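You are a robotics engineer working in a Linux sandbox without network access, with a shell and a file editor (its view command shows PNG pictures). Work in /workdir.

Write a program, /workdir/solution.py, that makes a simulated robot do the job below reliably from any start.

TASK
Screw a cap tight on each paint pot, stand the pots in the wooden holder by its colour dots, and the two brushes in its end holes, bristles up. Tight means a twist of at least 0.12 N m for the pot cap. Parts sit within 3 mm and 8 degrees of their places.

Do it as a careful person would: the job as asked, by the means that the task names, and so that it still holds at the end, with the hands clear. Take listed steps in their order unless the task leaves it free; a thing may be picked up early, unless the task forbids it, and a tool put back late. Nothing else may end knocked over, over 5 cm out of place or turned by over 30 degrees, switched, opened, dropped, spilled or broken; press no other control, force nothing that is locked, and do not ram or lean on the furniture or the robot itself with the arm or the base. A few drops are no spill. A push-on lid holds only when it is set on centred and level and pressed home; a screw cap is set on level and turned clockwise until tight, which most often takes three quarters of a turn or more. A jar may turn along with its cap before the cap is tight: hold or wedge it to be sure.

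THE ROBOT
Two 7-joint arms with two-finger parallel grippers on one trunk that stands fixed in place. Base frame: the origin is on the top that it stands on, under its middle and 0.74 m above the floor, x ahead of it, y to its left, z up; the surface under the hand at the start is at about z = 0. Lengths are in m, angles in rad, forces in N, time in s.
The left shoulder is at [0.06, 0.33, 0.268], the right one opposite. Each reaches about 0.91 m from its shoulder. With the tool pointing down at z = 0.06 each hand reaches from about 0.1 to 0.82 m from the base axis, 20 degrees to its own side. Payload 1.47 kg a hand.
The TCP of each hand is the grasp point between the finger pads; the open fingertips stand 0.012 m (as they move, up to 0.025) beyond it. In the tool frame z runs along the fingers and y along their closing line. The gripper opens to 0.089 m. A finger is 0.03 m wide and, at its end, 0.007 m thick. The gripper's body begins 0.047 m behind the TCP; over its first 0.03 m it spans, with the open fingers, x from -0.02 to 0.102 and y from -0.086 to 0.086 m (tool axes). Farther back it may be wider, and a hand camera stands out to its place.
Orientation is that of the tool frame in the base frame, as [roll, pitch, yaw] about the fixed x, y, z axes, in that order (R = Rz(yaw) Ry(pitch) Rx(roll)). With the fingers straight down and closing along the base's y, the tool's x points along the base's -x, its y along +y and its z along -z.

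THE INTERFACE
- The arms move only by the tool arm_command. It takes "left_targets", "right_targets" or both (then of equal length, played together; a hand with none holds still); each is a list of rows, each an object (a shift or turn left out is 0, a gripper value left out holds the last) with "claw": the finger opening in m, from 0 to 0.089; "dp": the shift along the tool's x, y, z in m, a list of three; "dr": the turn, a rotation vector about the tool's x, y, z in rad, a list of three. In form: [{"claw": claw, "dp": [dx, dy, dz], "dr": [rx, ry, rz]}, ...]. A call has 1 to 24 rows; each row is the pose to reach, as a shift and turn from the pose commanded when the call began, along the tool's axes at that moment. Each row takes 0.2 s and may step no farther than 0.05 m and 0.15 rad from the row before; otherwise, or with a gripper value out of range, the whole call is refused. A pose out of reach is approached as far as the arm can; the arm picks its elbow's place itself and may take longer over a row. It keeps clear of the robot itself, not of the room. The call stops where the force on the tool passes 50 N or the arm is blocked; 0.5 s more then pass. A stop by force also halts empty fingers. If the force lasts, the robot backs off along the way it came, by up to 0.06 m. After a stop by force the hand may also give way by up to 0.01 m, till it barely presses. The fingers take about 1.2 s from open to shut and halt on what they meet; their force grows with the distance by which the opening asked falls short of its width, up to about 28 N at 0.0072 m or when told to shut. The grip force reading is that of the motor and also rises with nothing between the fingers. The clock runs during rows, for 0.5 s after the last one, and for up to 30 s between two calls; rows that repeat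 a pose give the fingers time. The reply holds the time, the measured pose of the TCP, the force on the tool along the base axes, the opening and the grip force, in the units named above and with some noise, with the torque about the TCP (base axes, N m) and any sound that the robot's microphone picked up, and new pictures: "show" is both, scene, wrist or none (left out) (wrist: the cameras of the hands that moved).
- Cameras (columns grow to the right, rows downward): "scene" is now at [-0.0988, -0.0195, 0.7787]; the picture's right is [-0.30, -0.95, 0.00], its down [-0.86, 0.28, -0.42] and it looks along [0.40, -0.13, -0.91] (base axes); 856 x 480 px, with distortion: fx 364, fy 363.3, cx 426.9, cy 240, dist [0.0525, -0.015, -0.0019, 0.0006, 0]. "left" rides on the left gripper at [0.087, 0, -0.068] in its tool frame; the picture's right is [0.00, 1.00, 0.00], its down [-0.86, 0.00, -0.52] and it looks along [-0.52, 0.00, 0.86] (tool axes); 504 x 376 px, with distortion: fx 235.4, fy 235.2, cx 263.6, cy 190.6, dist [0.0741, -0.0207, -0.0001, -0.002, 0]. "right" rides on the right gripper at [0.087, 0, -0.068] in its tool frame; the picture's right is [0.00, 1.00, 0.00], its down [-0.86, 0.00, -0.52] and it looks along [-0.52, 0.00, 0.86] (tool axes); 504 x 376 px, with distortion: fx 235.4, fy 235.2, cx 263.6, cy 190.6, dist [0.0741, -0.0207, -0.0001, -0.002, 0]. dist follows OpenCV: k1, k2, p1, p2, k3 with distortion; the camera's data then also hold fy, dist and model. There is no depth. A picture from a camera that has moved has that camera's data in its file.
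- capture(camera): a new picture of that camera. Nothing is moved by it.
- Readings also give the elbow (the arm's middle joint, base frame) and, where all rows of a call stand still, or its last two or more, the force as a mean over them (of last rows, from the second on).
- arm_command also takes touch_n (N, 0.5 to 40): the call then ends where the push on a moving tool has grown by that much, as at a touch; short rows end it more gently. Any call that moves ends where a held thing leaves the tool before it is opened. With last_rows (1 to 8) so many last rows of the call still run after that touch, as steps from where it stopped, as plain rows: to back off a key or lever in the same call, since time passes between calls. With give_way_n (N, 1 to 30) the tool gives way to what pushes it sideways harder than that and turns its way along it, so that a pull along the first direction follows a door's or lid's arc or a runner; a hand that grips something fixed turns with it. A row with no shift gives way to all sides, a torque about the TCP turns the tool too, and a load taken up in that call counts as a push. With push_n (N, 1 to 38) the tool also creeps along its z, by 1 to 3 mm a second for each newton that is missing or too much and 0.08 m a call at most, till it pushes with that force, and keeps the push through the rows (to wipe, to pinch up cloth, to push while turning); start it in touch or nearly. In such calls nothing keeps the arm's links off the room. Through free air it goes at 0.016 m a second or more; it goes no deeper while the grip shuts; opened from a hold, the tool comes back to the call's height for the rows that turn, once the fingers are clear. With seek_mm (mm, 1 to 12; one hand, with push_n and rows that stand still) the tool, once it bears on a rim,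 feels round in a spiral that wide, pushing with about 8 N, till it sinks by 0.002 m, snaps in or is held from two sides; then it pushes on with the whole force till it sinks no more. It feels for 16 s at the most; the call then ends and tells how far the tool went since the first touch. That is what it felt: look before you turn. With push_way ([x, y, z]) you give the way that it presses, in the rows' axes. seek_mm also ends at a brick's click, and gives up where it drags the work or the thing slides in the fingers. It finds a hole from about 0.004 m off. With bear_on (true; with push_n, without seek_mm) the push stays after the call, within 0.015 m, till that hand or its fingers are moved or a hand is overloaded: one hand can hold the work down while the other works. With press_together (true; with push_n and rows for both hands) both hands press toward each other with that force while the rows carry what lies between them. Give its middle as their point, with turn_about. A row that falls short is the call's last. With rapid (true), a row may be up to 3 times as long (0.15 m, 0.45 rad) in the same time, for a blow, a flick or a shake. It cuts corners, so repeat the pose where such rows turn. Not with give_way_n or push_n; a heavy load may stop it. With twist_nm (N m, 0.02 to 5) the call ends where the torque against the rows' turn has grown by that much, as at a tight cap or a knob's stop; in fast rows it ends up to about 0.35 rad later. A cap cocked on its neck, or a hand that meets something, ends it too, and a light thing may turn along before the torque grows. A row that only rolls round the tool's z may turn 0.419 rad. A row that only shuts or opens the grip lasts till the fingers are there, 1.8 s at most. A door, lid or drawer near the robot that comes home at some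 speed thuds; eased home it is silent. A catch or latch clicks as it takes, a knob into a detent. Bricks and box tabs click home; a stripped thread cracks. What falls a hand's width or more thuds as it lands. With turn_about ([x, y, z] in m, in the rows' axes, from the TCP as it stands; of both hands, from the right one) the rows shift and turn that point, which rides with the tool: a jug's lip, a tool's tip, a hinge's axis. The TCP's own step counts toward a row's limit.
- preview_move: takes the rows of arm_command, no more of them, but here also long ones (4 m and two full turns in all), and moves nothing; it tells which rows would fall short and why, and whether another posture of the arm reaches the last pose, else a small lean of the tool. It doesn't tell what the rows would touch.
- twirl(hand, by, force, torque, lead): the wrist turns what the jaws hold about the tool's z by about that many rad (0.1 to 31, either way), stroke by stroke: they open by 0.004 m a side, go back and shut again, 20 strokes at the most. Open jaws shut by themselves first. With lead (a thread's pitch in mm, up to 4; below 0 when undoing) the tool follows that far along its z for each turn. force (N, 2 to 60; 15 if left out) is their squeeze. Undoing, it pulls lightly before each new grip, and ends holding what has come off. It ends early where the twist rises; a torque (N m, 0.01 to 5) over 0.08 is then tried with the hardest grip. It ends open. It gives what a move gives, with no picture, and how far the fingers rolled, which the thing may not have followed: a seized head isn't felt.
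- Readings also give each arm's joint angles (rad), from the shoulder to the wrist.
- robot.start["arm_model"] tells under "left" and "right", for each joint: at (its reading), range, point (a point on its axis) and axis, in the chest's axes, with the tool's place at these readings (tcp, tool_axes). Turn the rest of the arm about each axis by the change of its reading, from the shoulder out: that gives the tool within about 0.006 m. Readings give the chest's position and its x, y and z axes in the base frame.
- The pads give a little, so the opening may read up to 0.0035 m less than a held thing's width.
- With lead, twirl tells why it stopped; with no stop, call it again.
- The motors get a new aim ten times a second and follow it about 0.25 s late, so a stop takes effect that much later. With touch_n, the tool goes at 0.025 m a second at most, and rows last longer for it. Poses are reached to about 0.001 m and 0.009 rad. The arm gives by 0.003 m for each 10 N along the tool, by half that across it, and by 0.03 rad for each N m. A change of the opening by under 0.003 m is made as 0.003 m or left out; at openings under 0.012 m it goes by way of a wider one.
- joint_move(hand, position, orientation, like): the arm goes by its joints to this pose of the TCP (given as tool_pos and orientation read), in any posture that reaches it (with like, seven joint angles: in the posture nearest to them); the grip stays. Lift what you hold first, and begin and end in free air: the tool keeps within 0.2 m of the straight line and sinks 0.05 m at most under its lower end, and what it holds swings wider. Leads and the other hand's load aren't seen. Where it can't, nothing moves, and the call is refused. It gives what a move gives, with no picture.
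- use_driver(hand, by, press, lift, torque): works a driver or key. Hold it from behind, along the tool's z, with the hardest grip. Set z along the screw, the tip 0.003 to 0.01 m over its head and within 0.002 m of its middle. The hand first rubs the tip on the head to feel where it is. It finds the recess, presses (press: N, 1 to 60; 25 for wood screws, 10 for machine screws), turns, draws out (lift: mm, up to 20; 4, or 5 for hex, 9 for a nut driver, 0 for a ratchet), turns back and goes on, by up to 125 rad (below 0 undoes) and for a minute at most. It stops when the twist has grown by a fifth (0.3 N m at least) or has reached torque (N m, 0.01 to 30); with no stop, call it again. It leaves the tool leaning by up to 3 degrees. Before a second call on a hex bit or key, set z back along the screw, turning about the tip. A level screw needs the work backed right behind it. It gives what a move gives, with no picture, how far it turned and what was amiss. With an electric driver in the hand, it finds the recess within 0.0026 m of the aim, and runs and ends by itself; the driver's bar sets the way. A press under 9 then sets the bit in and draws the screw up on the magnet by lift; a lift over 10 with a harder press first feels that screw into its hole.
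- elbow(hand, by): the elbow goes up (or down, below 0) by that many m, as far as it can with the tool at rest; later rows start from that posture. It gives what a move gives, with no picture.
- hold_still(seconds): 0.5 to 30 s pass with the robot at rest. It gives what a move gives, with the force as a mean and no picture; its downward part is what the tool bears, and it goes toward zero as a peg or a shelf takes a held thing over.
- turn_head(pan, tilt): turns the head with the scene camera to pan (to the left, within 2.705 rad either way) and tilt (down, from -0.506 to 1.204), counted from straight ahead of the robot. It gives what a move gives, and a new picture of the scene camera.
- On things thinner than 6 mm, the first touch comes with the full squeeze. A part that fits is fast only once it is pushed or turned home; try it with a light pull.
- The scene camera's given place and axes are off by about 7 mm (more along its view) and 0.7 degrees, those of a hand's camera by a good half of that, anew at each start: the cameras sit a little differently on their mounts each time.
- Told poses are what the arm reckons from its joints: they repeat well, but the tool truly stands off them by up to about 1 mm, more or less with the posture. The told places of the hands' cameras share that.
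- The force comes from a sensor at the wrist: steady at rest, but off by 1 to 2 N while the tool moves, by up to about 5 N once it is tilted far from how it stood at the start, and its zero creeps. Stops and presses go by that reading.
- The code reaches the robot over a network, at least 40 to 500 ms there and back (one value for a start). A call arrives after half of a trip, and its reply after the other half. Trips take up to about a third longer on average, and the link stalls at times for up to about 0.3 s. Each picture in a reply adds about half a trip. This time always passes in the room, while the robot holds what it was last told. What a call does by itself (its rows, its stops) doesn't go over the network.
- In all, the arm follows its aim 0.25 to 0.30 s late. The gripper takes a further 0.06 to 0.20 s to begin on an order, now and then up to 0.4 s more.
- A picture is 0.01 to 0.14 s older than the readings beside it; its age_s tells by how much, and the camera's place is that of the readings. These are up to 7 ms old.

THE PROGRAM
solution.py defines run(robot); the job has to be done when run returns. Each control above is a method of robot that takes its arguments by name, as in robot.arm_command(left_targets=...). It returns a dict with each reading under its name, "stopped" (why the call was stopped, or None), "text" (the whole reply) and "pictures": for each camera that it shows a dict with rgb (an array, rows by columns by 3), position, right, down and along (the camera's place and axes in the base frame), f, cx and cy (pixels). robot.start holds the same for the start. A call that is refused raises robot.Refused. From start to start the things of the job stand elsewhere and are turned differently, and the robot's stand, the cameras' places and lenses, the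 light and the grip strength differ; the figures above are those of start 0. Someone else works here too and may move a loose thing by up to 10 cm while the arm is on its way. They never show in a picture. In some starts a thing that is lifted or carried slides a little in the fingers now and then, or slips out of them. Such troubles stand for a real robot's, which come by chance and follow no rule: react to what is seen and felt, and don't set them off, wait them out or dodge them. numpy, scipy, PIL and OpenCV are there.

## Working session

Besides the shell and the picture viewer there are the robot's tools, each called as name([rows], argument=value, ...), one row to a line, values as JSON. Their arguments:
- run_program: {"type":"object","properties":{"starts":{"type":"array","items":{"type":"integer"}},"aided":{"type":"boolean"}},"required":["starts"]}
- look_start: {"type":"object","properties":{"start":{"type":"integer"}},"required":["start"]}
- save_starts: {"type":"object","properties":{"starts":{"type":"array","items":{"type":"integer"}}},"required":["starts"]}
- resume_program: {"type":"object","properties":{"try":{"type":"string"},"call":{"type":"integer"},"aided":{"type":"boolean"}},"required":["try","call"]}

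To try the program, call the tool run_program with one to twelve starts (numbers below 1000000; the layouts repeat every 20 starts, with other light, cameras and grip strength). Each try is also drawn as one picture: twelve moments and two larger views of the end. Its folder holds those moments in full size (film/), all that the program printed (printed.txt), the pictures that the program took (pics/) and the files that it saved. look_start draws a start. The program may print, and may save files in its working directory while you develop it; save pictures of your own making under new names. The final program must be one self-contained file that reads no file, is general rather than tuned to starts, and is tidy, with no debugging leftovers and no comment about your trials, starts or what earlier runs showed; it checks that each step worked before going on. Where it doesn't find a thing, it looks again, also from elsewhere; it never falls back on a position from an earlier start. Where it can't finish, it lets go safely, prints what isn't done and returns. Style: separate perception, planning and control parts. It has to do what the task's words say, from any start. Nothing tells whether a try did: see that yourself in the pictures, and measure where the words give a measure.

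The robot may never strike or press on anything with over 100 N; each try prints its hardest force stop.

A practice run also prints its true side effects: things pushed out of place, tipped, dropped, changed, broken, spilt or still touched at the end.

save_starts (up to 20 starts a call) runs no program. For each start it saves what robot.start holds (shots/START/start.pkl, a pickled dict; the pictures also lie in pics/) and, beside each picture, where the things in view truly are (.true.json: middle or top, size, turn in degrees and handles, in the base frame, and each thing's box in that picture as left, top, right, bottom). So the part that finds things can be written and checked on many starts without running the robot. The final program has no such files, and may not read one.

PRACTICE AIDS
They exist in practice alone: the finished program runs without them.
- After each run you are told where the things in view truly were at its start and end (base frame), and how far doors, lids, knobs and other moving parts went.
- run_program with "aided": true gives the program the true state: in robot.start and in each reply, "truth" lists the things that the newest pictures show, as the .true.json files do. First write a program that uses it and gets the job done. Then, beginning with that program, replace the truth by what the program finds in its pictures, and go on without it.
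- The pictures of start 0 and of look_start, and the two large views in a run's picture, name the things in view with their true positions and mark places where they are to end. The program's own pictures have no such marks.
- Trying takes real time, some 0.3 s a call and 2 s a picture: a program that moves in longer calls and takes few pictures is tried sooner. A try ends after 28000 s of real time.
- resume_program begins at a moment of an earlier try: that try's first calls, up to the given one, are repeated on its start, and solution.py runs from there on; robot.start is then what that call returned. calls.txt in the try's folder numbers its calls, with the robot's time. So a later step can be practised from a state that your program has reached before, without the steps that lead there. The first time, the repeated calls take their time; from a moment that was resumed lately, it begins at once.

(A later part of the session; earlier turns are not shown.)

```bash
cd /workdir && cat src/i_work.py
```

```text
TIGHT_TWIST = 0.25          # N m, twice what the task asks for
# Offsets at which a close fit is tried in turn; x lies towards the camera, the way it judges worst.
NUDGES = 0.0015 * np.array([0 * X, 0 * X, -X, X, Y, -Y])


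class Worker:
    """The skills. Each one checks what it did, and raises Setback if that is not as it should be."""

    def __init__(self, robot):
        self.rig = Rig(robot)
        self.arms = self.rig.arms
        self.world = World()
        self.planner = Planner(robot.start, self.world, self.arms)
        self.calibrated = False
        self.latest = None       # the Reach last made for

    # ----- getting about

    def travel(self, reach, goal=None):
        """Brings an arm to a Reach, or to a goal near it."""
        arm, chain, goal = self.arms[reach.side], self.planner.chains[reach.side], goal or reach.tool
        self.latest = reach
        stops, by_joints = self.planner.route(reach, goal)
        if not by_joints:
            arm.move(*[arm.corrected(pose) for pose in (*chain.poses(filled_in(stops)), goal)])
            return
        poses = chain.poses(stops)
        if arm.aim.pos[2] < poses[0].pos[2] - 0.003:
            arm.move(poses[0])
        for pose, joints in zip(poses[1:], stops[1:]):
            try:
                arm.jump(pose, joints)
            except Refusal:
                arm.move(*chain.poses(filled_in([arm.joints, joints])))
        if goal.pos[2] < arm.aim.pos[2] - 0.003:
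            arm.move(goal)

    def park(self, side):
        park = self.planner.parks[side]
        if norm(self.arms[side].tool.pos - park.tool.pos) > 0.01 or turn_between(self.arms[side].tool, park.tool) > 0.1:
            self.travel(park)

    def employ(self, reach, goal=None):
        """Parks the other arm and brings this one, empty, to a Reach or to a goal near it."""
        self.park(OTHER[reach.side])
        try:
            self.travel(reach, goal)
        except Setback:
            self.park(reach.side)
            self.travel(reach, goal)
        return self.arms[reach.side]

    # ----- looking

    def survey(self):
        """Looks at the whole kit, with the scene camera and from several sides with the hands' cameras."""
        world = self.world
        for side in self.arms:
            self.park(side)
        scene = self.rig.look() if self.calibrated else self._find_kit()
        views = {side: self._tour(side, self._holder_stops(side)) for side in self.arms}
        if not self.calibrated:
            scene, views = self._calibrate(scene, views)
        views = [*views["left"], *views["right"]]
        holder = Holder.find(views, world.mat, world.holder.paints)
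        if holder is None or holder.refit(views, 0.002) < 0.35:
            raise Setback("the holder was not found")
        world.shift_holder(holder.pose)
        world.take_stock(views + [scene])
        for side in self.arms:
            if world.missing():
                views += self._tour(side, self._outer_stops(side))
                world.take_stock(views + [scene])

    def _find_kit(self):
        for gaze in (None, (0.0, 1.1), (-0.5, 1.0), (0.5, 1.0)):
            if gaze:
                self.rig.call("turn_head", pan=gaze[0], tilt=gaze[1])
            scene = self.rig.look()
            mat = Mat.find([scene])
            holder = mat and Holder.find([scene], mat)
            if holder:
                self.world.mat, self.world.holder = mat, holder
                return scene
        raise Setback("the mat with the holder was not found")

    def _holder_stops(self, side):
        low = 0.21 if self.calibrated else 0.15
        stops = ((0.0, 0.13, 0.21, 0.9), (-0.04, 0.0, low, -0.3), (0.0, 0.12, 0.21, -1.6), (0.02, -0.01, low, -2.9))
        return [(at_height(self.world.holder.pose.pos + x * X + OUTWARD[side] * y * Y, z), OUTWARD[side] * azimuth)
                for x, y, z, azimuth in stops]

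    def _outer_stops(self, side):
        stops = ((-0.2, 0.08, 0.0), (-0.14, 0.22, 0.0), (0.0, 0.27, 1.6), (-0.02, 0.2, -1.6))
        return [(at_height(self.world.mat.pose.place(x * X + OUTWARD[side] * y * Y), 0.24), OUTWARD[side] * azimuth)
                for x, y, azimuth in stops]

    def _tour(self, side, stops):
        views = []
        for point, azimuth in stops:
            reach = self.planner.viewpoint(side, point, azimuth)
            if reach:
                views.append(self.employ(reach).look())
        return views

    def _calibrate(self, scene, views):
        """Finds how the three cameras sit on their mounts; returns the pictures corrected for it."""
        world, rough = self.world, self.world.holder
        for side, arm in self.arms.items():
            mount = hand_camera_mount(views[side], world.mat, rough) if len(views[side]) > 2 else None
            if mount is None:
                raise Setback(f"the {side} hand's camera could not be set against the holder")
            arm.mount, views[side] = mount, [view.remounted(mount) for view in views[side]]
        close = [*views["left"], *views["right"]]
        mat, holder = Mat.find(close), Holder.find(close, world.mat)
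        if not (mat and holder):
            raise Setback("the mat with the holder was not found")
        world.mat, world.holder = mat, holder
        self.rig.scene_mount = scene_camera_mount(scene, [mat, holder], rough.pose.pos - holder.pose.pos)
        self.planner.choose_parks()
        self.calibrated = True
        return scene.remounted(self.rig.scene_mount), views

    def check_load(self, arm):
        """Measures anew how a thing sits in the fingers; returns the picture."""
        view, load = arm.look(), arm.load
        load.grip, load.measured = grip_in_view(view, load.thing.shape, load.grip, load.measured), True
        load.thing.pose = view.tool @ load.grip
        return view

    # ----- taking and placing

    def take(self, thing, plan):
        """Shuts a hand on a thing, after a close look; `plan` gives the Reach for the thing as it is known."""
        reach = plan()
        for _ in range(4):
            tips = reach.tool.place(hand_spheres(reach.opening)[:, :3])[:, 2].min()
            rise = max(SAFE_HEIGHT, thing.pose.pos[2] + thing.shape.reach_down(-thing.pose.z) + 0.02) - tips
            arm = self.employ(reach, drawn_back(reach.tool, reach.tool.pos[2] + rise))
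            arm.open(reach.opening)
            self.world.track(arm.look(), thing)
            self.planner.engaged = reach.side
            last, reach = reach, plan()
            self.planner.engaged = None
            if (reach.side == last.side and abs(reach.opening - last.opening) < 0.001
                    and apart(reach.tool.pos, last.tool.pos) < 0.012 and turn_between(reach.tool, last.tool) < 0.3):
                break
        else:
            raise Setback(f"the {thing} does not stay put")
        goal = arm.corrected(reach.tool)
        arm.move(drawn_back(goal, arm.aim.pos[2] - 0.008))
        if not arm.move(goal, step=0.01, touch_n=3.0) and arm.tool.pos[2] > reach.tool.pos[2] + 0.002:
            raise Setback(f"the fingers met something on the way to the {thing}")
        arm.clasp(thing.shape.span(thing.pose.z @ goal.axes))
        return arm, reach

    def lift(self, arm, thing):
        """Lifts what the fingers are shut on, and looks how it hangs."""
        grip, mat = arm.tool.inverse() @ thing.pose, self.world.mat
        origin = Seat(mat, mat.pose.local(thing.foot), axis=tuple(thing.pose.z))
        arm.load = Load(thing, grip.shifted(-grip.pos[1] * Y), origin)
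        self.world.things.remove(thing)
        height = arm.aim.pos[2] + 0.04
        arm.move(drawn_back(arm.aim, height) if thing.shape is CAP else raised(arm.aim, height), step=0.02)
        self.check_load(arm)

    def place(self, arm, seat):
        """Puts the thing in a hand on a seat and lets go of it."""
        thing = arm.load.thing
        for nudge in NUDGES if seat.depth else NUDGES[:2]:
            self.bring_over(arm, seat)
            if self.lower(arm, seat, turn(azimuth_of(arm.tool.axes[:, 0]) * UP) @ nudge):
                break
        else:
            if seat.host is not self.world.holder or not self.feel_in(arm, seat):
                raise Setback(f"the {thing} does not go home")
        thing.pose = seat.pose_for(thing.shape)
        self.world.things.append(thing)
        self.let_go(arm, arm.load.width + 0.012)

    def seated_tool(self, arm, seat):
        """The tool pose at which the thing in the hand is on the seat."""
        held, target = arm.tool @ arm.load.grip, seat.pose_for(arm.load.thing.shape)
        return arm.tool.turned(swing(held.z, target.z), held.pos).shifted(target.pos - held.pos)

    def bring_over(self, arm, seat):
        """Brings the thing in a hand just over a seat's rim, by pictures that show both."""
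        load, on_mat = arm.load, seat.host is self.world.mat
        for looks in range(8):
            goal = self.seated_tool(arm, seat).shifted((seat.depth + 0.004) * UP)
            off, too_high = apart(goal.pos, arm.tool.pos), arm.tool.pos[2] - goal.pos[2]
            if off > 0.015 or turn_between(goal, arm.tool) > 0.12 or too_high > 0.04:
                self.travel(*self.planner.delivery(arm.side, seat))
            elif looks and (on_mat or (off < 0.002 and abs(too_high) < 0.003)):
                return
            elif looks:
                way = [arm.corrected(pose) for pose in (raised(goal, arm.tool.pos[2] - 0.008), goal)]
                if not arm.move(*way, step=0.005, touch_n=5.0):
                    raise Setback(f"the {load.thing} met something over its place")
            view = self.check_load(arm)
            if seat.host is self.world.holder:
                self.world.track_holder(view, seat.foot, [load.thing.solid])
            elif not on_mat:
                self.world.track(view, seat.host, [load.thing.solid])
        raise Setback(f"the {load.thing} could not be lined up")

    def lower(self, arm, seat, nudge):
        """Lowers the thing until it bears, and tells whether it is home; if not, raises it again."""
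        goal = self.seated_tool(arm, seat).shifted(nudge)
        way = [arm.corrected(goal.shifted(height * UP)) for height in (seat.depth + 0.003, -0.006)]
        push = 8.0 if seat.host is self.world.holder else 4.0        # a pot's chamfer needs a push to guide it in
        touched = not arm.move(*way, step=0.003 if seat.depth else 0.004, touch_n=push)
        if touched and arm.tool.pos[2] < goal.pos[2] + (0.003 if isinstance(seat.host, Thing) else 0.005):
            return True
        arm.move(arm.corrected(raised(arm.tool, goal.pos[2] + seat.depth + 0.004)))
        return False

    def feel_in(self, arm, seat):
        """Finds a hole in the holder by touch, and tells whether the thing is home."""
        self.bring_over(arm, seat)
        goal = self.seated_tool(arm, seat)
        if not arm.move(arm.corrected(goal), step=0.003, touch_n=2.0):
            arm.feel_down()
        return arm.tool.pos[2] < goal.pos[2] + 0.005

    def let_go(self, arm, opening):
        """Opens the fingers and draws them back."""
        arm.open(opening)
        back = arm.aim.shifted(-0.03 * arm.aim.z)
        arm.move(back, back.shifted(0.02 * UP), step=0.02)

    def carry(self, thing, seat):
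        """Takes a thing to a seat, or to a free one if a close look rules that out; returns where it went."""
        def plan():
            nonlocal seat
            with suppress(Setback):
                return self.planner.transfer(thing, seat)
            seat = self.planner.relay(thing)
            return self.planner.transfer(thing, seat)

        arm, _ = self.take(thing, plan)
        self.lift(arm, thing)
        self.place(arm, seat)
        return seat

    def set_aside(self, thing):
        self.carry(*self.planner.clearing(thing))

    def move_thing(self, thing, seat):
        """Takes a thing to a seat; by way of free places on the mat if no hand can do it in one go."""
        for _ in range(6):
            blockers = self.world.in_the_way(thing, seat)
            if blockers or not can(self.planner.transfer, thing, seat):
                self.set_aside(blockers[0] if blockers else thing)
            elif self.carry(thing, seat) is seat:
                return
        raise Setback(f"there is no way to bring the {thing} to its place")

    # ----- screwing

    def screw_tight(self, pot):
        """Runs a pot's cap down where the pot stands, then tightens it while the other hand holds the pot."""
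        arm = self.run_down(pot)
        self.lift(arm, pot)
        turner = self.planner.vise(arm.side, pot, arm.load.grip)
        self.travel(turner)
        pot.pose = arm.tool @ arm.load.grip
        helper = self.arms[OTHER[arm.side]]
        helper.open(VISE_OPENING)
        self.travel(self.planner.steadying(helper.side, pot.foot, 0.11))
        self.check_load(arm)
        if pot.pose.tilt > 0.1 or apart(pot.pose.pos, arm.tool.pos) > 0.005:
            raise Setback(f"the {pot} hangs askew in the fingers")
        standoff = helper.aim
        try:
            hold = helper.corrected(self.planner.steadying(helper.side, pot.foot, 0.0).tool)
            helper.move(hold.shifted(-0.05 * hold.z), step=0.02)
            if not helper.move(hold, step=0.01, touch_n=4.0):
                raise Setback(f"the second hand met something on the way to the {pot}")
            self.tighten(pot, arm, helper, turner.sweep)
        finally:
            helper.open(VISE_OPENING)
            helper.move(standoff)
        self.park(helper.side)
        self.place(arm, arm.load.origin)

    @staticmethod
    def stroke(start, sweep, step):
        """Poses that turn the hand clockwise and follow the thread."""
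        return [start.turned(-angle * UP).shifted(-angle * THREAD_LEAD * UP)
                for angle in np.linspace(0, sweep, math.ceil(sweep / step) + 1)]

    def run_down(self, pot):
        """Turns a cap, stroke by stroke, until it is seen to be most of the way down; returns the arm that holds it."""
        turned = 0.0
        while turned < 2.5 * math.tau:
            arm, reach = self.take(pot, partial(self.planner.screwing, pot))
            start, top = arm.aim, arm.tool.pos[2]
            pressing = start.shifted(-0.004 * UP)        # this keeps the pot from turning along
            arm.follow(self.stroke(pressing, reach.sweep, 0.14), twist_nm=TIGHT_TWIST)
            arm.move(Pose(start.pos - (top - arm.tool.pos[2]) * UP, arm.aim.axes))
            if pot.stage >= Stage.NEARLY_DOWN:
                pot.restage(Stage.SCREWED)
                return arm
            self.let_go(arm, reach.opening)
            turned += reach.sweep
        raise Setback(f"the cap of the {pot} does not go down its thread")

    def tighten(self, pot, arm, helper, longest):
        """The helper takes the pot's body; the cap is turned in small steps until both wrists feel the twist."""
        def twists():
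            return np.array([arm.twist_about(pot.pose.pos), -helper.twist_about(pot.pose.pos)])

        start, rest = arm.aim, twists()
        helper.clasp(POTS[pot.name, Stage.OPEN].width)
        for _ in range(50):
            twist, left = min(twists() - rest), longest - turn_between(start, arm.aim)
            if twist >= TIGHT_TWIST:
                return
            if left < 0.1:
                self.take_again(arm, start)
            else:
                arm.follow(self.stroke(arm.aim, min(0.06 + 0.9 * (TIGHT_TWIST - max(twist, 0.0)), left), 0.06)[1:])
        raise Setback(f"the cap of the {pot} does not come tight")

    @staticmethod
    def take_again(arm, start):
        """Lets go of the cap while the other hand holds the pot, turns back, and takes the cap again."""
        load = arm.load
        arm.open(VISE_OPENING)
        try:
            arm.move(Pose(arm.aim.pos, start.axes))
        finally:
            arm.clasp(CAP.width)
            arm.load = load

    # ----- after a setback

    def recover(self):
        """Notes what was tried in vain, puts down what a hand still holds, and gets both hands clear."""
        self.planner.engaged = None
        if self.latest:
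            self.planner.failed.append(self.latest)
        for arm in sorted(self.arms.values(), key=lambda arm: arm.load is not None):
            if arm.load:
                self.unload(arm)
            self.withdraw(arm)

    def unload(self, arm):
        """Puts a thing down where it was taken, or else on a free place; at worst it is lowered until it touches."""
        shape = arm.load.thing.shape
        seats = [arm.load.origin, *self.planner.free_seats(shape, X if shape is BRUSH else UP)]
        for seat in seats:
            if arm.loaded:
                with suppress(Setback):
                    self.place(arm, seat)
        for seat in seats if arm.loaded else ():
            with suppress(Setback):
                self.travel(*self.planner.delivery(arm.side, replace(seat, foot=seat.foot + 0.03 * UP)))
                break
        held, arm.load = arm.load and arm.opening > 0.004, None
        if held:
            with suppress(Setback):
                arm.move(Pose(at_height(arm.aim.pos, 0.0), arm.aim.axes), step=0.005, touch_n=3.0)

    def withdraw(self, arm):
        """Parks an empty hand; where no path is found or the arm balks, it first edges away."""
        if arm.shut:
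            arm.open(arm.opening + 0.008)
        park = self.planner.parks[arm.side]
        for way in (-arm.tool.z, UP, unit(park.tool.pos - arm.tool.pos), UP):
            if arm.tool.pos[2] > 0.12:
                with suppress(Setback):
                    return self.park(arm.side)
            with suppress(Setback):
                arm.move(arm.aim.shifted(0.05 * way), step=0.01, touch_n=5.0)
        arm.jump(park.tool, park.joints)
```

```bash
cd /workdir && cat src/h_arm.py src/j_job.py
```

```text
# ======================================================================================
# Control
# ======================================================================================


@dataclass
class Load:
    """A thing in a hand: its pose in the tool's frame, and the place that it was taken from."""
    thing: Thing
    grip: Pose
    origin: Seat
    measured: bool = False   # whether a picture has shown the grip yet

    @property
    def width(self):
        return self.thing.shape.span(self.grip.z)


def rows_along(poses, step, angle=0.13):
    """Evenly spaced poses along a path, without its first."""
    rows = [max(norm(b.pos - a.pos) / step, turn_between(a, b) / angle) + 1e-9 for a, b in zip(poses, poses[1:])]
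    marks = np.r_[0.0, np.cumsum(rows)]
    places = np.interp(np.linspace(0, marks[-1], math.ceil(marks[-1]) + 1)[1:], marks, range(len(poses)))
    legs = np.minimum(places.astype(int), len(poses) - 2)
    return [between(poses[leg], poses[leg + 1], place - leg) for leg, place in zip(legs, places)]


class Rig:
    """The robot's controls and its latest readings."""

    def __init__(self, robot):
        self.robot, self.reading = robot, robot.start
        self.arms = {side: Arm(self, side) for side in OUTWARD}
        self.scene_mount = np.zeros(6)

    def call(self, control, **arguments):
        try:
            reply = getattr(self.robot, control)(**arguments)
        except self.robot.Refused as refusal:
            raise Refusal(f"{control} was refused: {refusal}") from refusal
        if "left_tool_pos" in reply:
            self.reading = reply
        return reply

    def look(self):
        return View(self.call("capture", camera="scene")["pictures"]["scene"], self.scene_mount)


class Arm:
    """One arm with its hand and camera. `aim` is the pose last commanded."""

    def __init__(self, rig, side):
        self.rig, self.side = rig, side
        self.aim = self.tool
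        self.load, self.shut = None, False
        self.mount = np.zeros(6)
        self._tool_from_camera = self._camera(rig.reading["pictures"][side]).inverse() @ self.tool

    def _read(self, name):
        return np.array(self.rig.reading[f"{self.side}_{name}"], float)

    @staticmethod
    def _camera(picture):
        axes = Rotation.from_matrix(np.array([picture[k] for k in ("right", "down", "along")]).T).as_matrix()
        return Pose(np.array(picture["position"], float), axes)

    @property
    def tool(self):
        return Pose(self._read("tool_pos"), Rotation.from_euler("xyz", self._read("orientation")).as_matrix())

    @property
    def joints(self):
        return self._read("joint angles")

    @property
    def opening(self):
        return float(self._read("grip_width"))

    def twist_about(self, point):
        """The torque on the tool about the vertical through a point."""
        return float((self._read("moment") + np.cross(self.tool.pos - point, self._read("wrist_force")))[2])

    def look(self):
        picture = self.rig.call("capture", camera=self.side)["pictures"][self.side]
        return View(picture, self.mount, self._camera(picture) @ self._tool_from_camera, self.opening)

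    def command(self, rows, **options):
        return self.rig.call("arm_command", **{f"{self.side}_targets": rows}, **options)

    def follow(self, poses, **options):
        """Plays poses, one a row. Returns False if a touch or a twist, asked for in the options, ended it."""
        while poses:
            batch = [poses[0], *itertools.takewhile(lambda pose: turn_between(self.aim, pose) < 2.9, poses[1:24])]
            steps = [self.aim.inverse() @ pose for pose in batch]
            rows = [{"dp": step.pos.tolist(), "dr": turn_of(step.axes).tolist()} for step in steps]
            reply = self.command(rows, **options)
            self.aim, poses = batch[-1], poses[len(batch):]
            if not self._arrived(reply, bool(options)):
                return False
        return True

    def _arrived(self, reply, may_stop):
        stopped = reply["stopped"]
        short = "out of reach" in reply["text"] or norm(self.tool.pos - self.aim.pos) > 0.012
        if stopped or short:
            self.aim = self.tool
        if self.load and not self.loaded:
            raise Setback(f"the {self.load.thing} slipped out of the fingers")
        if "left the tool" in (stopped or ""):
            raise Setback(f"what the {self.side} hand held has slipped")
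        if (stopped and not may_stop) or (short and not stopped):
            raise Setback(f"the {self.side} arm did not get there: {stopped or 'out of reach'}")
        return not stopped

    def move(self, *poses, step=0.035, **options):
        """Goes along straight lines."""
        return self.follow(rows_along([self.aim, *poses], step), **options)

    def corrected(self, goal):
        """The aim that brings the tool to a goal if it stays as far off its aim as it is now."""
        return goal @ (self.tool.inverse() @ self.aim)

    def jump(self, goal, joints):
        """Goes by the joints, into this posture."""
        reply = self.rig.call("joint_move", hand=self.side, position=goal.pos.tolist(), like=joints.tolist(),
                              orientation=Rotation.from_matrix(goal.axes).as_euler("xyz").tolist())
        self.aim = goal
        self._arrived(reply, False)

    def feel_down(self):
        """Presses lightly downward and feels round for a hole."""
        self.command([{}, {}], push_n=6.0, seek_mm=4.0, push_way=(-self.tool.axes[2]).tolist())
        self.aim = self.tool

    def hang(self):
        """How far the fingertips, or what they hold, reach under the TCP."""
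        points = hand_spheres(self.opening)[:-len(HAND_BODY)]
        if self.load:
            points = np.r_[points, load_spheres(self.load.thing.shape, self.load.grip)]
        return float(-np.min(points[:, :3] @ self.tool.axes[2]))

    def open(self, opening):
        self.load, self.shut = None, False
        if abs(self.opening - opening) > 0.002:
            self.command([{"claw": float(min(opening, WIDE_OPEN))}])

    def holds(self, width):
        return -0.004 < self.opening - width < 0.002

    @property
    def loaded(self):
        """Whether the fingers still hold what they took."""
        return self.load is not None and self.holds(self.load.width)

    def clasp(self, width):
        self.shut = True
        self.command([{"claw": 0.0}])
        if self.opening > width + 0.002:
            self.command([{}, {}])
        if not self.holds(width):
            raise Setback(f"the {self.side} fingers shut to {self.opening:.4f} m, not on what was meant")


class Job:
    """Works through the task's steps in their order, and starts from a fresh survey after any setback."""

    TRIES = 10               # for one step
    PATIENCE = 30            # setbacks in all

    def __init__(self, robot):
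        self.worker = Worker(robot)
        self.world = self.worker.world
        self.tight = set()       # paints whose cap was felt to be tight
        self.tries = Counter()

    def run(self):
        troubled = False
        for _ in range(self.PATIENCE):
            step = "look at the kit"
            try:
                if troubled:
                    self.worker.recover()
                troubled = False
                self.worker.survey()
                self.tight &= {pot.name for pot in self.world.things if pot.stage}
                if self.next_step() is None:
                    break
                while (todo := self.next_step()) is not None:
                    step, action = todo
                    self.tries[step] += 1
                    print(step)
                    action()
            except Exception as setback:        # whatever went wrong, the hands must end empty and clear
                print(f"setback while trying to {step}: {setback}")
                troubled = True
        self.finish()

    def steps(self):
        """What is left to do, in order, as (name, action); the action is None while a thing for it is missing."""
        world = self.world
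        pots = {paint: next(iter(world.named(paint)), None) for paint in world.holder.paints}
        for cap in world.named("cap"):
            if cap not in world.handy_caps():
                yield "lay a fallen or cocked cap flat", partial(self.lay_flat, cap)
        for paint, pot in pots.items():
            if not pot or pot.stage == Stage.OPEN:
                yield f"cap the {paint} pot", pot and world.handy_caps() and partial(self.cap, pot)
            if paint not in self.tight:
                yield f"tighten the {paint} pot", pot and pot.stage and partial(self.tighten, pot)
        for (paint, pot), socket in zip(pots.items(), SOCKETS):
            seat = Seat.in_holder(world.holder, socket)
            if not (pot and seat.holds(pot)):
                ready = pot and paint in self.tight
                yield f"stand the {paint} pot in the holder", ready and partial(self.stand, pot, seat)
        seats = [Seat.in_holder(world.holder, hole) for hole in END_HOLES]
        loose = [brush for brush in world.named("brush") if not any(seat.holds(brush) for seat in seats)]
        for end, seat in zip(("first", "second"), seats):
            if not any(seat.holds(brush) for brush in world.named("brush")):
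                brush = min(loose, key=lambda brush: norm(brush.pose.pos - seat.pose_for(BRUSH).pos), default=None)
                yield f"stand a brush in the {end} end hole", brush and partial(self.stand, brush, seat)

    def next_step(self):
        return next(((name, action) for name, action in self.steps() if action and self.tries[name] < self.TRIES), None)

    def make_ready(self, pot):
        """Moves a pot that does not stand where a hand can turn its cap."""
        for _ in range(5):
            if pot.pose.tilt > 0.15 or (pot.stage != Stage.CAPPED and not can(self.worker.planner.screwing, pot)):
                self.worker.set_aside(pot)

    def lay_flat(self, cap):
        self.worker.set_aside(cap)
        self.worker.survey()

    def cap(self, pot):
        self.make_ready(pot)
        caps = self.world.handy_caps()
        pots = [other for other in self.world.things if other.stage == Stage.OPEN]
        distances = np.array([[norm(cap.pose.pos - other.pose.pos) for cap in caps] for other in pots])
        pairs = dict(zip(*linear_sum_assignment(distances ** 2)))
        cap = caps[pairs.get(pots.index(pot), distances[pots.index(pot)].argmin())]
        self.worker.move_thing(cap, Seat.on_pot(pot))
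        self.world.things.remove(cap)
        pot.restage(Stage.CAPPED)

    def tighten(self, pot):
        self.make_ready(pot)
        self.worker.screw_tight(pot)
        self.tight.add(pot.name)

    def stand(self, thing, seat):
        self.worker.move_thing(thing, seat)

    def finish(self):
        try:
            self.worker.recover()
        except Setback as setback:
            print(f"the hands could not be parked: {setback}")
        left = [name for name, _ in self.steps()] if self.world.holder else ["the whole job"]
        print("not done: " + "; ".join(left) if left else "all done")


def run(robot):
    Job(robot).run()
```

```bash
cd /workdir && ls runs/038_start507 && cat runs/038_start507/printed.txt | cut -c1-200 | tail -42; cat t_m7.py; cat rp.py | head -60
```

```text
calls.txt
film
film.png
log.txt
pics
printed.txt
rec.pkl
solution.py
231 DROP cap at [250.8  58.2  86.1]
234 setback while trying to cap the orange pot: dropped
894 DROP blue pot at [ 392.  -185.4  116.8]
897 setback while trying to tighten the blue pot: dropped
1252 DROP orange pot at [353.2  -6.1  98.1]
1255 setback while trying to stand the orange pot in the holder: dropped
1364 DROP orange pot at [216.7  48.6 131.4]
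1366 setback while trying to stand the orange pot in the holder: dropped
1444 setback while trying to stand the orange pot in the holder: there is no way to set down the orange pot
1535 setback while trying to stand the orange pot in the holder: there is no way to set down the orange pot
1624 setback while trying to stand the orange pot in the holder: there is no way to set down the orange pot
1713 setback while trying to stand the orange pot in the holder: the fingers met something on the way to the orange pot
1792 setback while trying to stand the orange pot in the holder: the fingers met something on the way to the orange pot
1872 setback while trying to stand the orange pot in the holder: the fingers met something on the way to the orange pot
1956 setback while trying to stand the orange pot in the holder: there is no way to set down the orange pot
2047 setback while trying to stand the orange pot in the holder: there is no way to set down the orange pot
2125 DROP red pot at [ 410.  -300.8   58.3]
2128 setback while trying to stand the red pot in the holder: dropped
2295 setback while trying to stand the pink pot in the holder: the pink pot slipped out of the fingers
2302 not done: cap the pink pot; stand the orange pot in the holder; stand the pink pot in the holder; stand the blue pot in the holder; stand the brown pot in the holder; sta
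from t_fall2 import *
from t_dbg import who
np.set_printoptions(precision=1,suppress=True,linewidth=200)
n,w,P,arms,th,mode=scene(sys.argv[1],int(sys.argv[2]))
home(P,arms); it,seat=P.clearing(th); r=P.transfer(it,seat); print(desc(r),r.joints,'seat',seat.pose_for(it.shape).pos*1e3,seat.axis)
goto(P,arms,r,0.06,0.17); a=arms[r.side]; a.tool=r.tool.shifted(0.04*UP); grip=r.tool.inverse()@it.pose; w.things.remove(it); a.load=Load(it,grip,r); a.opening=a.load.width
on=np.r_[hand_spheres(a.opening),load_spheres(it.shape,grip)]
for pl in sorted(P.placings(r.side,it.shape,grip,seat),key=lambda x:x.cost)[:4]:
    print(desc(pl),pl.joints,pl.room)
    if np.isfinite(pl.cost): goto(P,arms,pl,0.022,0); a.tool=r.tool.shifted(0.04*UP); a.joints=P.chains[r.side].solve([a.tool],[r.joints])[0][0]
"""replay helpers for runs with rec.pkl"""
from per import *
class Run:
    def __init__(s,name):
        s.dir='/workdir/runs/'+name; d=pickle.load(open(s.dir+'/rec.pkl','rb')); s.rec,s.calls=d['rec'],d['calls']
        s.files=sorted((f[:-4] for f in glob.glob(s.dir+'/pics/*.png') if not os.path.basename(f).startswith('000_')),key=lambda f:int(os.path.basename(f).split('_')[0]))
    def view(s,v):
        p=geo.load(s.files[v['pic']]); w=View(p,np.zeros(6),v['tool'] and Pose(*v['tool']),v['opening']); w.pos,w.axes=v['pos'],v['axes']; w._pic=v['pic']; return w
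    def world(s,d):
        w=World(); w.mat=Mat.__new__(Mat); w.mat.__dict__.update(pose=Pose(*d['mat'][0]),leaflet_foot=d['mat'][1])
        w.holder=Holder(Pose(*d['holder'][0]),d['holder'][1])
        w.things=[Thing(n,Pose(*p),None if st is None else Stage(st)) for n,p,st in d['things']]; w.rests=[Solid(Pose(*p),h) for p,h in d['rests']]; return w
    def at(s,pic,what): return [r for r in s.rec if r['what']==what and r.get('view',{}).get('pic')==pic][0]
def shape_of(k): return CAP if k=='cap' else BRUSH if k=='brush' else POTS[k[0],Stage(k[1])]
```

```bash
cd /workdir && cat dbg.py p_drop.py t_dbg.py | head -150; cat t_marg.py t_m5.py | head -80
```

```text
# ---- dev patch
import time as _t, traceback as _tb, pickle as _pk
np.set_printoptions(precision=1,suppress=True,linewidth=200)
_S={'rig':None,'truth':None,'n':0,'depth':0,'pic':-1,'rec':[],'calls':[]}
def _now(): return _S['rig'].reading['time'] if _S['rig'] else 0
_F=[]
def _log(*a):
    if not _F: _F.append(open('log.txt','w'))
    _print('%6.1f #%d'%(_now(),_S['n']),'  '*_S['depth'],*a,flush=True,file=_F[0])
import builtins as _b
_print=_b.print
def print(*a):
    _log('>>>',*a)
    if not str(a[0]).startswith(('cap the','tighten the','stand ')): _print('%.0f'%_now(),str(a[0])[:900 if 'Trace' in str(a[0]) else 170],flush=True)
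_call=Rig.call
def _c(self,control,**k):
    _S['rig']=self; r=_call(self,control,**k); _S['n']+=1
    if control in('capture','turn_head'): _S['pic']+=1
    if r.get('truth'): _S['truth']=r['truth']
    _S['calls'].append((control,_S['pic'],{x:y for x,y in r.items() if x not in('pictures','text') and (x!='truth' or control=='capture')}))
    if r.get('stopped') and 'changed by as' not in r['stopped']: _log('stop',control,r['stopped'][:150])
    if 'out of reach' in r['text']: _log('TEXT',r['text'][:400].replace('\n',' | '))
    for l in r['text'].split('\n'):
        if any(w in l for w in('sound','heard','thud','crack','click')): _log('SOUND',l[:150])
    return r
Rig.call=_c
def _err(th,pose=None):
    pose=pose or th.pose
    if not _S['truth']: return ''
    key={'cap':'cap','brush':'brush'}.get(th.name,'paint pot'); c=pose.pos
    if th.name in PAINTS: c=pose.pos+(0.02195-th.shape.length/2)*pose.z
    T=[x for x in _S['truth'] if key in x['name']]
    if not T: return 'no truth'
    x=min(T,key=lambda x:norm(np.array(x['centre'])-c)); s='err %s tilt %s'%((c-np.array(x['centre']))*1e3,x.get('tilt'))
    C=[y for y in _S['truth'] if 'cap' in y['name'] and norm(np.subtract(y['centre'],x['centre']))<0.03]
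    return s+(' capz %.0f'%(1e3*norm(np.subtract(C[0]['centre'],x['centre']))) if th.stage and C else '')
def _th(t): return '%s%s %s t%.0f %s'%(t,'' if t.stage is None else int(t.stage),t.pose.pos*1e3,np.degrees(t.pose.tilt),_err(t))
def _rd(r): return f"{r.side[0]} {r.tool.pos*1e3} az{math.degrees(azimuth_of(r.tool.axes[:,0])):.0f} tilt{180-math.degrees(r.tool.tilt):.0f} c{r.cost:.2f} o{r.opening*1e3:.0f} q{r.joints}"
def _wrap(cls,name,before=None,after=None):
    f=getattr(cls,name)
    def g(self,*a,**k):
        if before: _log(name,before(self,*a,**k))
        _S['depth']+=bool(before)
        try: r=f(self,*a,**k)
        finally: _S['depth']-=bool(before)
        if after: _log(name+':',after(self,r,*a,**k))
        return r
    setattr(cls,name,g)
def _P(p): return (p.pos,p.axes)
def _V(v): return dict(pic=v._pic,pos=v.pos,axes=v.axes,tool=v.tool and _P(v.tool),opening=v.opening)
def _T(t): return (t.name,_P(t.pose),t.stage and int(t.stage)) if t.stage!=0 else (t.name,_P(t.pose),0)
def _W(w): return dict(mat=(_P(w.mat.pose),w.mat.leaflet_foot),holder=(_P(w.holder.pose),w.holder.paints),things=[_T(t) for t in w.things],rests=[(_P(s.pose),s.half) for s in w.rests])
_vi=View.__init__
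def _vinit(self,*a,**k): _vi(self,*a,**k); self._pic=_S['pic']
View.__init__=_vinit
def _record(cls,name,f):
    o=getattr(cls,name)
    def g(self,*a): _S['rec'].append(dict(what=name,n=_S['n'],truth=_S['truth'],**f(self,*a))); return o(self,*a)
    setattr(cls,name,g)
_record(World,'track',lambda w,v,it,sc=():dict(view=_V(v),world=_W(w),item=w.things.index(it) if isinstance(it,Thing) else None,screens=[(_P(s.pose),s.half) for s in sc]))
_record(World,'track_holder',lambda w,v,spot,sc:dict(view=_V(v),world=_W(w),spot=spot,screens=[(_P(s.pose),s.half) for s in sc]))
_record(World,'take_stock',lambda w,vs:dict(views=[_V(v) for v in vs],world=_W(w)))
_giv=grip_in_view
def grip_in_view(view,shape,grip,measured):
    _S['rec'].append(dict(what='grip',n=_S['n'],truth=_S['truth'],view=_V(view),grip=_P(grip),measured=measured,shape='cap' if shape is CAP else 'brush' if shape is BRUSH else [(k[0],int(k[1])) for k,s in POTS.items() if s is shape][0]))
    g=_giv(view,shape,grip,measured)
    if norm(g.pos-grip.pos)>0.002 or angle_between(g.z,grip.z)>0.07: _log('SLID',(g.pos-grip.pos)*1e3,'%.0f deg'%np.degrees(angle_between(g.z,grip.z)))
    if g is grip and not measured: _log('UNSEEN')
    return g
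def _stock(w,r,*a): return 'holder %s %.1f\n'%(w.holder.pose.pos*1e3,np.degrees(azimuth_of(w.holder.pose.axes[:,0])))+'\n'.join('         '+_th(t) for t in w.things)
_wrap(World,'take_stock',None,_stock)
_wrap(World,'track',None,lambda w,r,v,it,*a:'p%d '%v._pic+(_th(it) if isinstance(it,Thing) else 'holder %s %.2f'%(it.pose.pos*1e3,np.degrees(azimuth_of(it.pose.axes[:,0])))))
_wrap(World,'track_holder',None,lambda w,r,v,*a:'p%d %s %.2f'%(v._pic,w.holder.pose.pos*1e3,np.degrees(azimuth_of(w.holder.pose.axes[:,0]))))
_wrap(Worker,'_calibrate',None,lambda w,r,*a:'mounts %s %s %s mat %s %.3f'%(w.arms['left'].mount*1e3,w.arms['right'].mount*1e3,w.rig.scene_mount*1e3,w.world.mat.pose.pos*1e3,w.world.mat.leaflet_foot))
_wrap(Worker,'travel',lambda w,r,g=None:_rd(r))
_wrap(Worker,'check_load',None,lambda w,r,arm:'p%d grip %s z %s %s'%(r._pic,arm.load.grip.pos*1e3,np.degrees(arm.load.grip.z),_th(arm.load.thing)))
_wrap(Arm,'clasp',None,lambda a,r,s:'%s %.4f tool %s'%(a.side,a.opening,a.tool.pos*1e3))
_wrap(Worker,'lower',None,lambda w,r,arm,seat,n:'%s off %s'%(r,(np.array(_S['calls'][-1 if r else -2][2][arm.side+'_tool_pos'])-w.seated_tool(arm,seat).pos)*1e3))
_wrap(Worker,'feel_in',None,lambda w,r,arm,seat:'%s off %s'%(r,(arm.tool.pos-w.seated_tool(arm,seat).pos)*1e3))
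_tw=Arm.twist_about
_TW=[]
def _twa(self,p): r=_tw(self,p); _TW.append(r); return r
Arm.twist_about=_twa
def _tws(*a):
    x=np.reshape(_TW,(-1,2))*[1,-1]; x=(x-x[0])*100; _TW.clear(); return ' '.join('%.0f/%.0f'%tuple(p) for p in x[1:])
_wrap(Worker,'tighten',None,_tws)
for _n in ('survey','run_down','recover','set_aside','unload','withdraw'):
    _wrap(Worker,_n,lambda *a,**k:'')
_run=run
def run(robot):
    t=_t.process_time()
    try: _run(robot)
    except Exception: print(_tb.format_exc())
    _log('cpu %.1f'%(_t.process_time()-t))
    _pk.dump(dict(rec=_S['rec'],calls=_S['calls']),open('rec.pkl','wb'))
_fol=Arm.follow
_D={'rng':None,'left':{'cap':1,'brush':1,'pot':4}}
def _follow(self,poses,**o):
    if _D['rng'] is None: _D['rng']=np.random.default_rng(int(self.rig.robot.start['pictures']['scene']['rgb'].sum())%100000)
    rng=_D['rng']
    if self.load and not o and len(poses)>1 and not self.rig.arms[OTHER[self.side]].shut:
        kind='pot' if self.load.thing.name in PAINTS else self.load.thing.name
        if _D['left'][kind] and rng.random()<{'cap':0.07,'pot':0.075,'brush':0.25}[kind]:
            _D['left'][kind]-=1; k=int(rng.integers(1,len(poses))); _fol(self,poses[:k])
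            print('DROP %s at %s'%(self.load.thing,(self.tool@self.load.grip).pos*1e3))
            self.command([{'claw':self.opening+0.008}]); self.command([{'claw':0.0}])
            raise Setback('dropped')
    return _fol(self,poses,**o)
Arm.follow=_follow
Job.PATIENCE=14
from t_plan import *
def who(P,side,q,on,oq,without=()):
    c,r=P.chains[side].spheres(q[None],on); c=c[0]; w=P.world; out=[]
    names=[str(i) if isinstance(i,Thing) else 'holder' for i in (w.holder,*w.things) if i not in without]+['leaflet']+['rest']*len(w.rests)+['post']*3+['col']*2
    for n,s in zip(names,w.solids(without)+w.rests+HEAD_POST+P.chains[OTHER[side]].column):
        d=s.distance(c)-r; out.append((d.min(),n,d.argmin()-len(on)))
    (o,),orr=P.chains[OTHER[side]].spheres(oq[None],np.r_[HAND_BODY,FINGERS_BULK])
    for k,(cc,rr) in enumerate(zip(o,orr)):
        d=np.linalg.norm(c-cc,axis=-1)-rr-r; out.append((d.min(),'oth%d'%(k-len(o)),d.argmin()-len(on)))
    return ' '.join('%s/%d:%.0f'%(n,i,d*1e3) for d,n,i in sorted(out)[:3])
if __name__=='__main__':
  w,P,arms=setup(7)
  cap=min(w.named('cap'),key=lambda c:apart(c.pose.pos,(0.137,-0.27)))
  G=list(P.grasps(cap)); print(len(G)); print(P.parks['right'].joints)
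  for side in ['left']:
    tools=[g[1] for g in G]; q,c=P.chains[side].posture(tools)
    gr,gap=P.gaps(side,q,hand_spheres(0.052),P.parks[OTHER[side]].joints,[cap])
    for g,qq,cc,a,b in zip(G,q,c,gr,gap):
        if np.isfinite(cc) and b>-0.03:
            print(side,'lean %.0f az %.0f tilt %.0f'%(np.degrees(g[0]),np.degrees(azimuth_of(g[1].axes[:,0])),180-np.degrees(g[1].tilt)),'weak %.2f'%g[2])
            for h in (0,0.03,0.06,0.15):
                q2=P.chains[side].solve([g[1].shifted(h*UP)],[qq])[0][0]
                print('    ',h,who(P,side,q2,hand_spheres(0.052),P.parks['right'].joints,[cap]))
from t_plan import *
from multiprocessing import Pool
def job(n):
    w,P,arms=setup(n); rng=np.random.default_rng(n); out=[]
    for cap in w.named('cap'):
        if cap.pose.pos[0]>0.2: continue
        p0=cap.pose; res=[]
        for k in range(6):
            cap.pose=p0.shifted(rng.normal(size=3)*[.0012,.0012,.0003]).turned(rng.normal(size=3)*0.025*(p0.tilt>0.1)); cap.pose=Pose.along(cap.pose.pos,cap.pose.z)
            pot=min((t for t in w.things if t.stage==Stage.OPEN),key=lambda t:apart(t.pose.pos,p0.pos))
            if can(P.transfer,cap,Seat.on_pot(pot)): res.append('d'); continue
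            try: it,seat=P.clearing(cap); res.append('N' if it is not cap else 'r' if seat.axis[2]>0.99 else 'A')
            except Setback: res.append('X')
        cap.pose=p0
        if set(res)&set('NAX'): out.append('L%d %s t%.0f %s'%(n,(p0.pos*1e3).round(),np.degrees(p0.tilt),''.join(res)))
    return out
if __name__=='__main__':
    with Pool(2) as p: print('\n'.join(sum(p.map(job,range(20),1),[])))
from t_m1 import *
import time
rng=np.random.default_rng(0)
for d in (0,0.001,0.002,0.003,0.004,0.005):
    res=[]
    for k in range(3):
        q=p0.shifted(d*unit(np.array([-0.076,-0.06,0]))).turned(rng.normal(size=3)*0.03*(k>0)); cap.pose=Pose.along(q.pos,q.z)
        t=time.time()
        try:
            it,seat=P.clearing(cap); r=P.transfer(it,seat)
            g=drawn_back(r.tool,r.tool.pos[2]+0.06)
            res.append(('N' if it is not cap else 'r' if seat.axis[2]>0.99 else 'A')+' '+desc(r)+(' route' if can(P.route,r,g) else ' NOROUTE')+' %.0fs'%(time.time()-t))
        except Setback: res.append('X %.0fs'%(time.time()-t))
    print(d,res)
```

```bash
cd /workdir && awk '$1>1360 && $1<1540' runs/038_start507/log.txt | grep -v '^         ' | cut -c1-230 | head -70; sed -n 1,60p t_plan.py
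```

```text
1360.3 #732    clasp: left 0.0343 tool [203.1  44.2  39.6]
1361.6 #734    SLID [0.3 0.8 2.9] 7 deg
1361.6 #734    check_load: p129 grip [-13.8   0.8  26.9] z [ 45.7   0.2 -34.6] orange pot4 [179.4  34.1  63.6] t83 err [-1.7  0.6 -1.5] tilt 88 capz 17
1361.6 #734    travel l [ 400.4 -170.5   61.4] az-15 tilt53 c1.27 o46 q[ 1.1  0.5  0.   2.  -1.7  0.7  2.4]
1363.8 #735      >>> DROP orange pot at [216.7  48.6 131.4]
1364.9 #736      SOUND heard: thud
1366.4 #737  >>> setback while trying to stand the orange pot in the holder: dropped
1366.4 #737  recover 
1366.4 #737    withdraw 
1366.4 #737    unload 
1366.4 #737    withdraw 
1367.7 #738      travel l [340. 390. 250.] az0 tilt0 c0.00 o88 q[-0.2 -0.7  0.   2.6 -0.   1.3 -0.2]
1370.7 #740  survey 
1370.7 #741    travel l [306.7   4.9 210. ] az52 tilt0 c0.00 o88 q[ 0.9 -0.2  0.   2.3  0.   1.   1.8]
1374.2 #743    travel l [ 266.7 -125.1  210. ] az-17 tilt0 c0.01 o88 q[1.1 0.1 0.  2.  0.  1.1 0.8]
1376.6 #745    travel l [306.7  -5.1 210. ] az-92 tilt0 c0.00 o88 q[ 0.9 -0.2  0.   2.3  0.   1.  -0.7]
1379.5 #747    travel l [ 326.7 -135.1  210. ] az-166 tilt0 c0.04 o88 q[ 1.1  0.2  0.   1.8  0.   1.1 -1.8]
1382.8 #749    travel l [340. 390. 250.] az0 tilt0 c0.00 o88 q[-0.2 -0.7  0.   2.6 -0.   1.3 -0.2]
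1386.6 #750    travel r [ 306.7 -255.1  210. ] az-52 tilt0 c0.03 o88 q[ 0.3 -0.8  0.   2.7  0.   1.2  1.2]
1389.7 #752    travel r [ 266.7 -125.1  210. ] az17 tilt0 c0.00 o88 q[ 0.8 -0.6  0.   2.6  0.   1.1  0.5]
1392.7 #754    travel r [ 306.7 -245.1  210. ] az92 tilt0 c0.02 o88 q[ 0.3 -0.7  0.   2.7  0.   1.2 -1.3]
1395.8 #756    travel r [ 326.7 -115.1  210. ] az166 tilt0 c0.00 o88 q[ 0.7 -0.4  0.   2.5  0.   1.1 -2.2]
1398.9 #758    take_stock: holder [ 306.8 -125.1   33. ] -0.1
1398.9 #758  >>> stand the orange pot in the holder
1398.9 #758  set_aside 
1398.9 #758    travel r [131.7  47.6  38.2] az163 tilt43 c4.65 o43 q[ 1.1  0.4  0.   2.2  0.6  1.2 -2.3]
1433.2 #762    track: p139 orange pot4 [138.8  41.6  22.6] t108 err [-1.  -1.4 -1. ] tilt 107 capz 18
1442.4 #765    clasp: right 0.0343 tool [132.1  46.4  38.1]
1443.9 #767    SLID [-2.   0.1  1.1] 2 deg
1443.9 #767    check_load: p140 grip [-18.    0.1   8.4] z [30.  -0.2 48.8] orange pot4 [139.3  41.6  61. ] t106 err [ 0.4 -1.4 -2.7] tilt 107 capz 18
1443.9 #767  >>> setback while trying to stand the orange pot in the holder: there is no way to set down the orange pot
1443.9 #767  recover 
1443.9 #767    withdraw 
1443.9 #767    unload 
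1443.9 #768      check_load: p141 grip [-18.    0.1   8.4] z [30.  -0.2 48.8] orange pot4 [139.2  41.7  60.8] t106 err [ 0.4 -1.3 -2.9] tilt 107 capz 18
1451.2 #769      lower: True off [ 0.1 -0.1 -2.1]
1453.8 #771    withdraw 
1459.3 #773      travel r [ 340.2 -570.   250. ] az0 tilt0 c0.00 o88 q[-0.7 -0.4  0.   2.3  0.   1.2 -0.7]
1462.8 #774  survey 
1462.8 #775    travel l [306.8   4.9 210. ] az52 tilt0 c0.00 o88 q[ 0.9 -0.2  0.   2.3  0.   1.   1.8]
1466.3 #777    travel l [ 266.8 -125.1  210. ] az-17 tilt0 c0.01 o88 q[1.1 0.1 0.  2.  0.  1.1 0.8]
1468.7 #779    travel l [306.8  -5.1 210. ] az-92 tilt0 c0.00 o88 q[ 0.9 -0.2  0.   2.3  0.   1.  -0.7]
1471.6 #781    travel l [ 326.8 -135.1  210. ] az-166 tilt0 c0.04 o88 q[ 1.1  0.2  0.   1.8  0.   1.1 -1.9]
1474.2 #783    travel l [340. 390. 250.] az0 tilt0 c0.00 o88 q[-0.2 -0.7  0.   2.6 -0.   1.3 -0.2]
1477.2 #784    travel r [ 306.8 -255.1  210. ] az-52 tilt0 c0.03 o88 q[ 0.3 -0.8  0.   2.7  0.   1.2  1.2]
1481.0 #786    travel r [ 266.8 -125.1  210. ] az17 tilt0 c0.00 o88 q[ 0.8 -0.6  0.   2.6  0.   1.1  0.5]
1484.1 #788    travel r [ 306.8 -245.1  210. ] az92 tilt0 c0.02 o88 q[ 0.3 -0.7  0.   2.7  0.   1.2 -1.3]
1487.2 #790    travel r [ 326.8 -115.1  210. ] az166 tilt0 c0.00 o88 q[ 0.7 -0.4  0.   2.5  0.   1.1 -2.2]
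1489.5 #792    take_stock: holder [ 306.7 -125.1   33. ] -0.1
1489.5 #792  >>> stand the orange pot in the holder
1489.5 #792  set_aside 
1489.5 #792    travel r [126.5  46.9  37. ] az163 tilt44 c5.15 o52 q[ 1.1  0.4  0.   2.2  0.6  1.2 -2.3]
1524.1 #796    track: p151 orange pot4 [138.7  40.9  22.4] t108 err [-0.2 -1.1 -1.2] tilt 107 capz 18
1533.4 #799    clasp: right 0.0343 tool [126.9  45.6  37.1]
1534.7 #801    check_load: p152 grip [-20.1   0.1   2.4] z [27.8 -0.2 50.1] orange pot4 [139.7  41.1  63.3] t109 err [-0.1 -0.9 -0.3] tilt 107 capz 19
1534.7 #801  >>> setback while trying to stand the orange pot in the holder: there is no way to set down the orange pot
1534.7 #801  recover 
1534.7 #801    withdraw 
1534.7 #801    unload 
1534.7 #802      check_load: p153 grip [-20.1   0.1   2.4] z [27.8 -0.2 50.1] orange pot4 [139.6  41.1  63.1] t109 err [-0.2 -0.9 -0.5] tilt 107 capz 19
from per import *
class FA:
    def __init__(s,q,tool): s.joints=q; s.tool=tool; s.opening=0.05; s.load=None
    hang=Arm.hang
def setup(n):
    st=pickle.load(open(f'shots/{n}/start.pkl','rb')); T=TRUTH[n]
    b=[x for x in T if 'brush' in x['name']]; H=np.mean([x['centre'] for x in b],0)-[0.001,0,0]
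    w=World(); w.mat=Mat(level_pose(H[0]+0.105,H[1],MAT_TOP),0.064); w.holder=Holder(level_pose(H[0],H[1],HOLDER_TOP),list(PAINTS))
    pots=sorted([x for x in T if x['name']=='paint pot'],key=lambda x:-x['centre'][1])
    for p,x in zip(['orange','brown','pink','yellow','blue','red'],pots): w.things.append(Thing(p,level_pose(*x['centre']),Stage.OPEN))
    for x in T:
        if 'cap' in x['name']:
            t=math.radians(x['tilt']); c=np.array(x['centre'])
            if t>0:
                e=H[0]-0.16; d=(0.009/math.sin(t)); c=np.array([e,c[1],0.009])+(0.017-d)*np.array([math.cos(t),0,math.sin(t)])+0.0065*np.array([-math.sin(t),0,math.cos(t)])
            else: c[2]=0.0065+0.009*(c[2]>0.01)
            w.things.append(Thing('cap',Pose.along(c,np.array([-math.sin(t),0,math.cos(t)]))))
        if 'brush' in x['name']:
            w.things.append(Thing('brush',Pose.along(np.array([*x['centre'][:2],0.0246]),X)))
            w.rests+=[Solid(level_pose(x['centre'][0]-0.071+a,x['centre'][1],0.013),(0.004,0.014,0.013)) for a in (0.012,0.095)]
    arms={s:FA(np.zeros(7),None) for s in OUTWARD}; P=Planner(st,w,arms)
    for s in arms: arms[s].joints=P.parks[s].joints; arms[s].tool=P.parks[s].tool
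    return w,P,arms
def desc(r):
    return f"{r.side[0]} az{math.degrees(azimuth_of(r.tool.axes[:,0])):.0f} tilt{180-math.degrees(r.tool.tilt):.0f} c{r.cost:.2f} o{r.opening*1e3:.0f}"
def goto(P,arms,r,rise,low):
    a=arms[r.side]; g=drawn_back(r.tool,r.tool.pos[2]+rise) if not a.load else r.tool.shifted(rise*UP)
    try: q,bj=P.route(r,g); h='J'*bj+'h%.2f'%P.chains[r.side].poses(q)[-1].pos[2]+'V'*(len(q)-2)
    except Setback:
        h='NOPATH'; from t_dbg import who; ch=P.chains[r.side]; on=np.r_[hand_spheres(a.opening),load_spheres(a.load.thing.shape,a.load.grip)] if a.load else hand_spheres(a.opening)
        s,e=ch.solve([drawn_back(a.tool,0.14),drawn_back(g,0.14)],[a.joints,r.joints])[0]
        for q in np.linspace(s,e,7): print('NO      ',q,ch.forward(q[None])[0][0]*1e3,who(P,r.side,q,on,arms[OTHER[r.side]].joints))
    a.joints=P.chains[r.side].solve([g],[r.joints])[0][0]; a.tool=g; return h
def home(P,arms):
    for s in arms: arms[s].joints=P.parks[s].joints; arms[s].tool=P.parks[s].tool; arms[s].load=None
def xfer(w,P,arms,th,seat,relay=True):
    home(P,arms); t=time.time(); pre=f"  {th} {th.pose.pos[:2]*1e3} t{math.degrees(th.pose.tilt):.0f}"
    try: r=P.transfer(th,seat)
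    except Setback:
        print(pre,'NO DIRECT'); fs=P.relay(th)
        if not relay or th.name=='brush': return
        xfer(w,P,arms,th,fs,False); return xfer(w,P,arms,th,seat,False)
    h1=goto(P,arms,r,0.06,0.17); arms[r.side].tool=drawn_back(r.tool,r.tool.pos[2]+0.04) if th.name=='cap' else r.tool.shifted(0.04*UP); grip=r.tool.inverse()@th.pose; w.things.remove(th); a=arms[r.side]; a.load=Load(th,grip,r); a.opening=a.load.width
    pl,_=P.delivery(r.side,seat); h2=goto(P,arms,pl,seat.depth+0.022,0.17*(th.name=='brush'))
    th.pose=seat.pose_for(th.shape); w.things.append(th)
    print(pre,desc(r),h1,'g',grip.pos*1e3,'->',desc(pl),h2,pl.joints if th.name=='brush' else '','%.1fs'%(time.time()-t))
if __name__=='__main__':
  np.set_printoptions(precision=1)
  for n in map(int,sys.argv[1:]):
    w,P,arms=setup(n); print('layout',n)
    for paint in PAINTS:
        pot=w.named(paint)[0]; caps=w.named('cap'); pots=[o for o in w.things if o.stage==Stage.OPEN]
        D=np.array([[norm(c.pose.pos-o.pose.pos) for c in caps] for o in pots]); cap=caps[dict(zip(*linear_sum_assignment(D**2)))[pots.index(pot)]]
        xfer(w,P,arms,cap,Seat.on_pot(pot)); w.things.remove(cap); pot.restage(Stage.CAPPED); home(P,arms)
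        r=P.screwing(pot); h=goto(P,arms,r,0.04,0.17); pot.restage(Stage.SCREWED); grip=r.tool.inverse()@pot.pose
        w.things.remove(pot); arms[r.side].load=Load(pot,grip,r); v=P.vise(r.side,pot,grip); h2=goto(P,arms,v,0,0); foot=v.tool.place(grip.pos)-pot.shape.length/2*UP
        sr=P.steadying(OTHER[r.side],foot,0.11); h3=goto(P,arms,sr,0,0.17); w.things.append(pot)
        print('     screw',desc(r),'sweep %.1f'%r.sweep,h,'vise',desc(v),'%.1f'%v.sweep,h2,desc(sr),sr.joints,h3)
    for paint,s in zip(PAINTS,SOCKETS): xfer(w,P,arms,w.named(paint)[0],Seat.in_holder(w.holder,s))
    for b,hh in zip(sorted(w.named('brush'),key=lambda b:-b.pose.pos[1]),END_HOLES): xfer(w,P,arms,b,Seat.in_holder(w.holder,hh))
```

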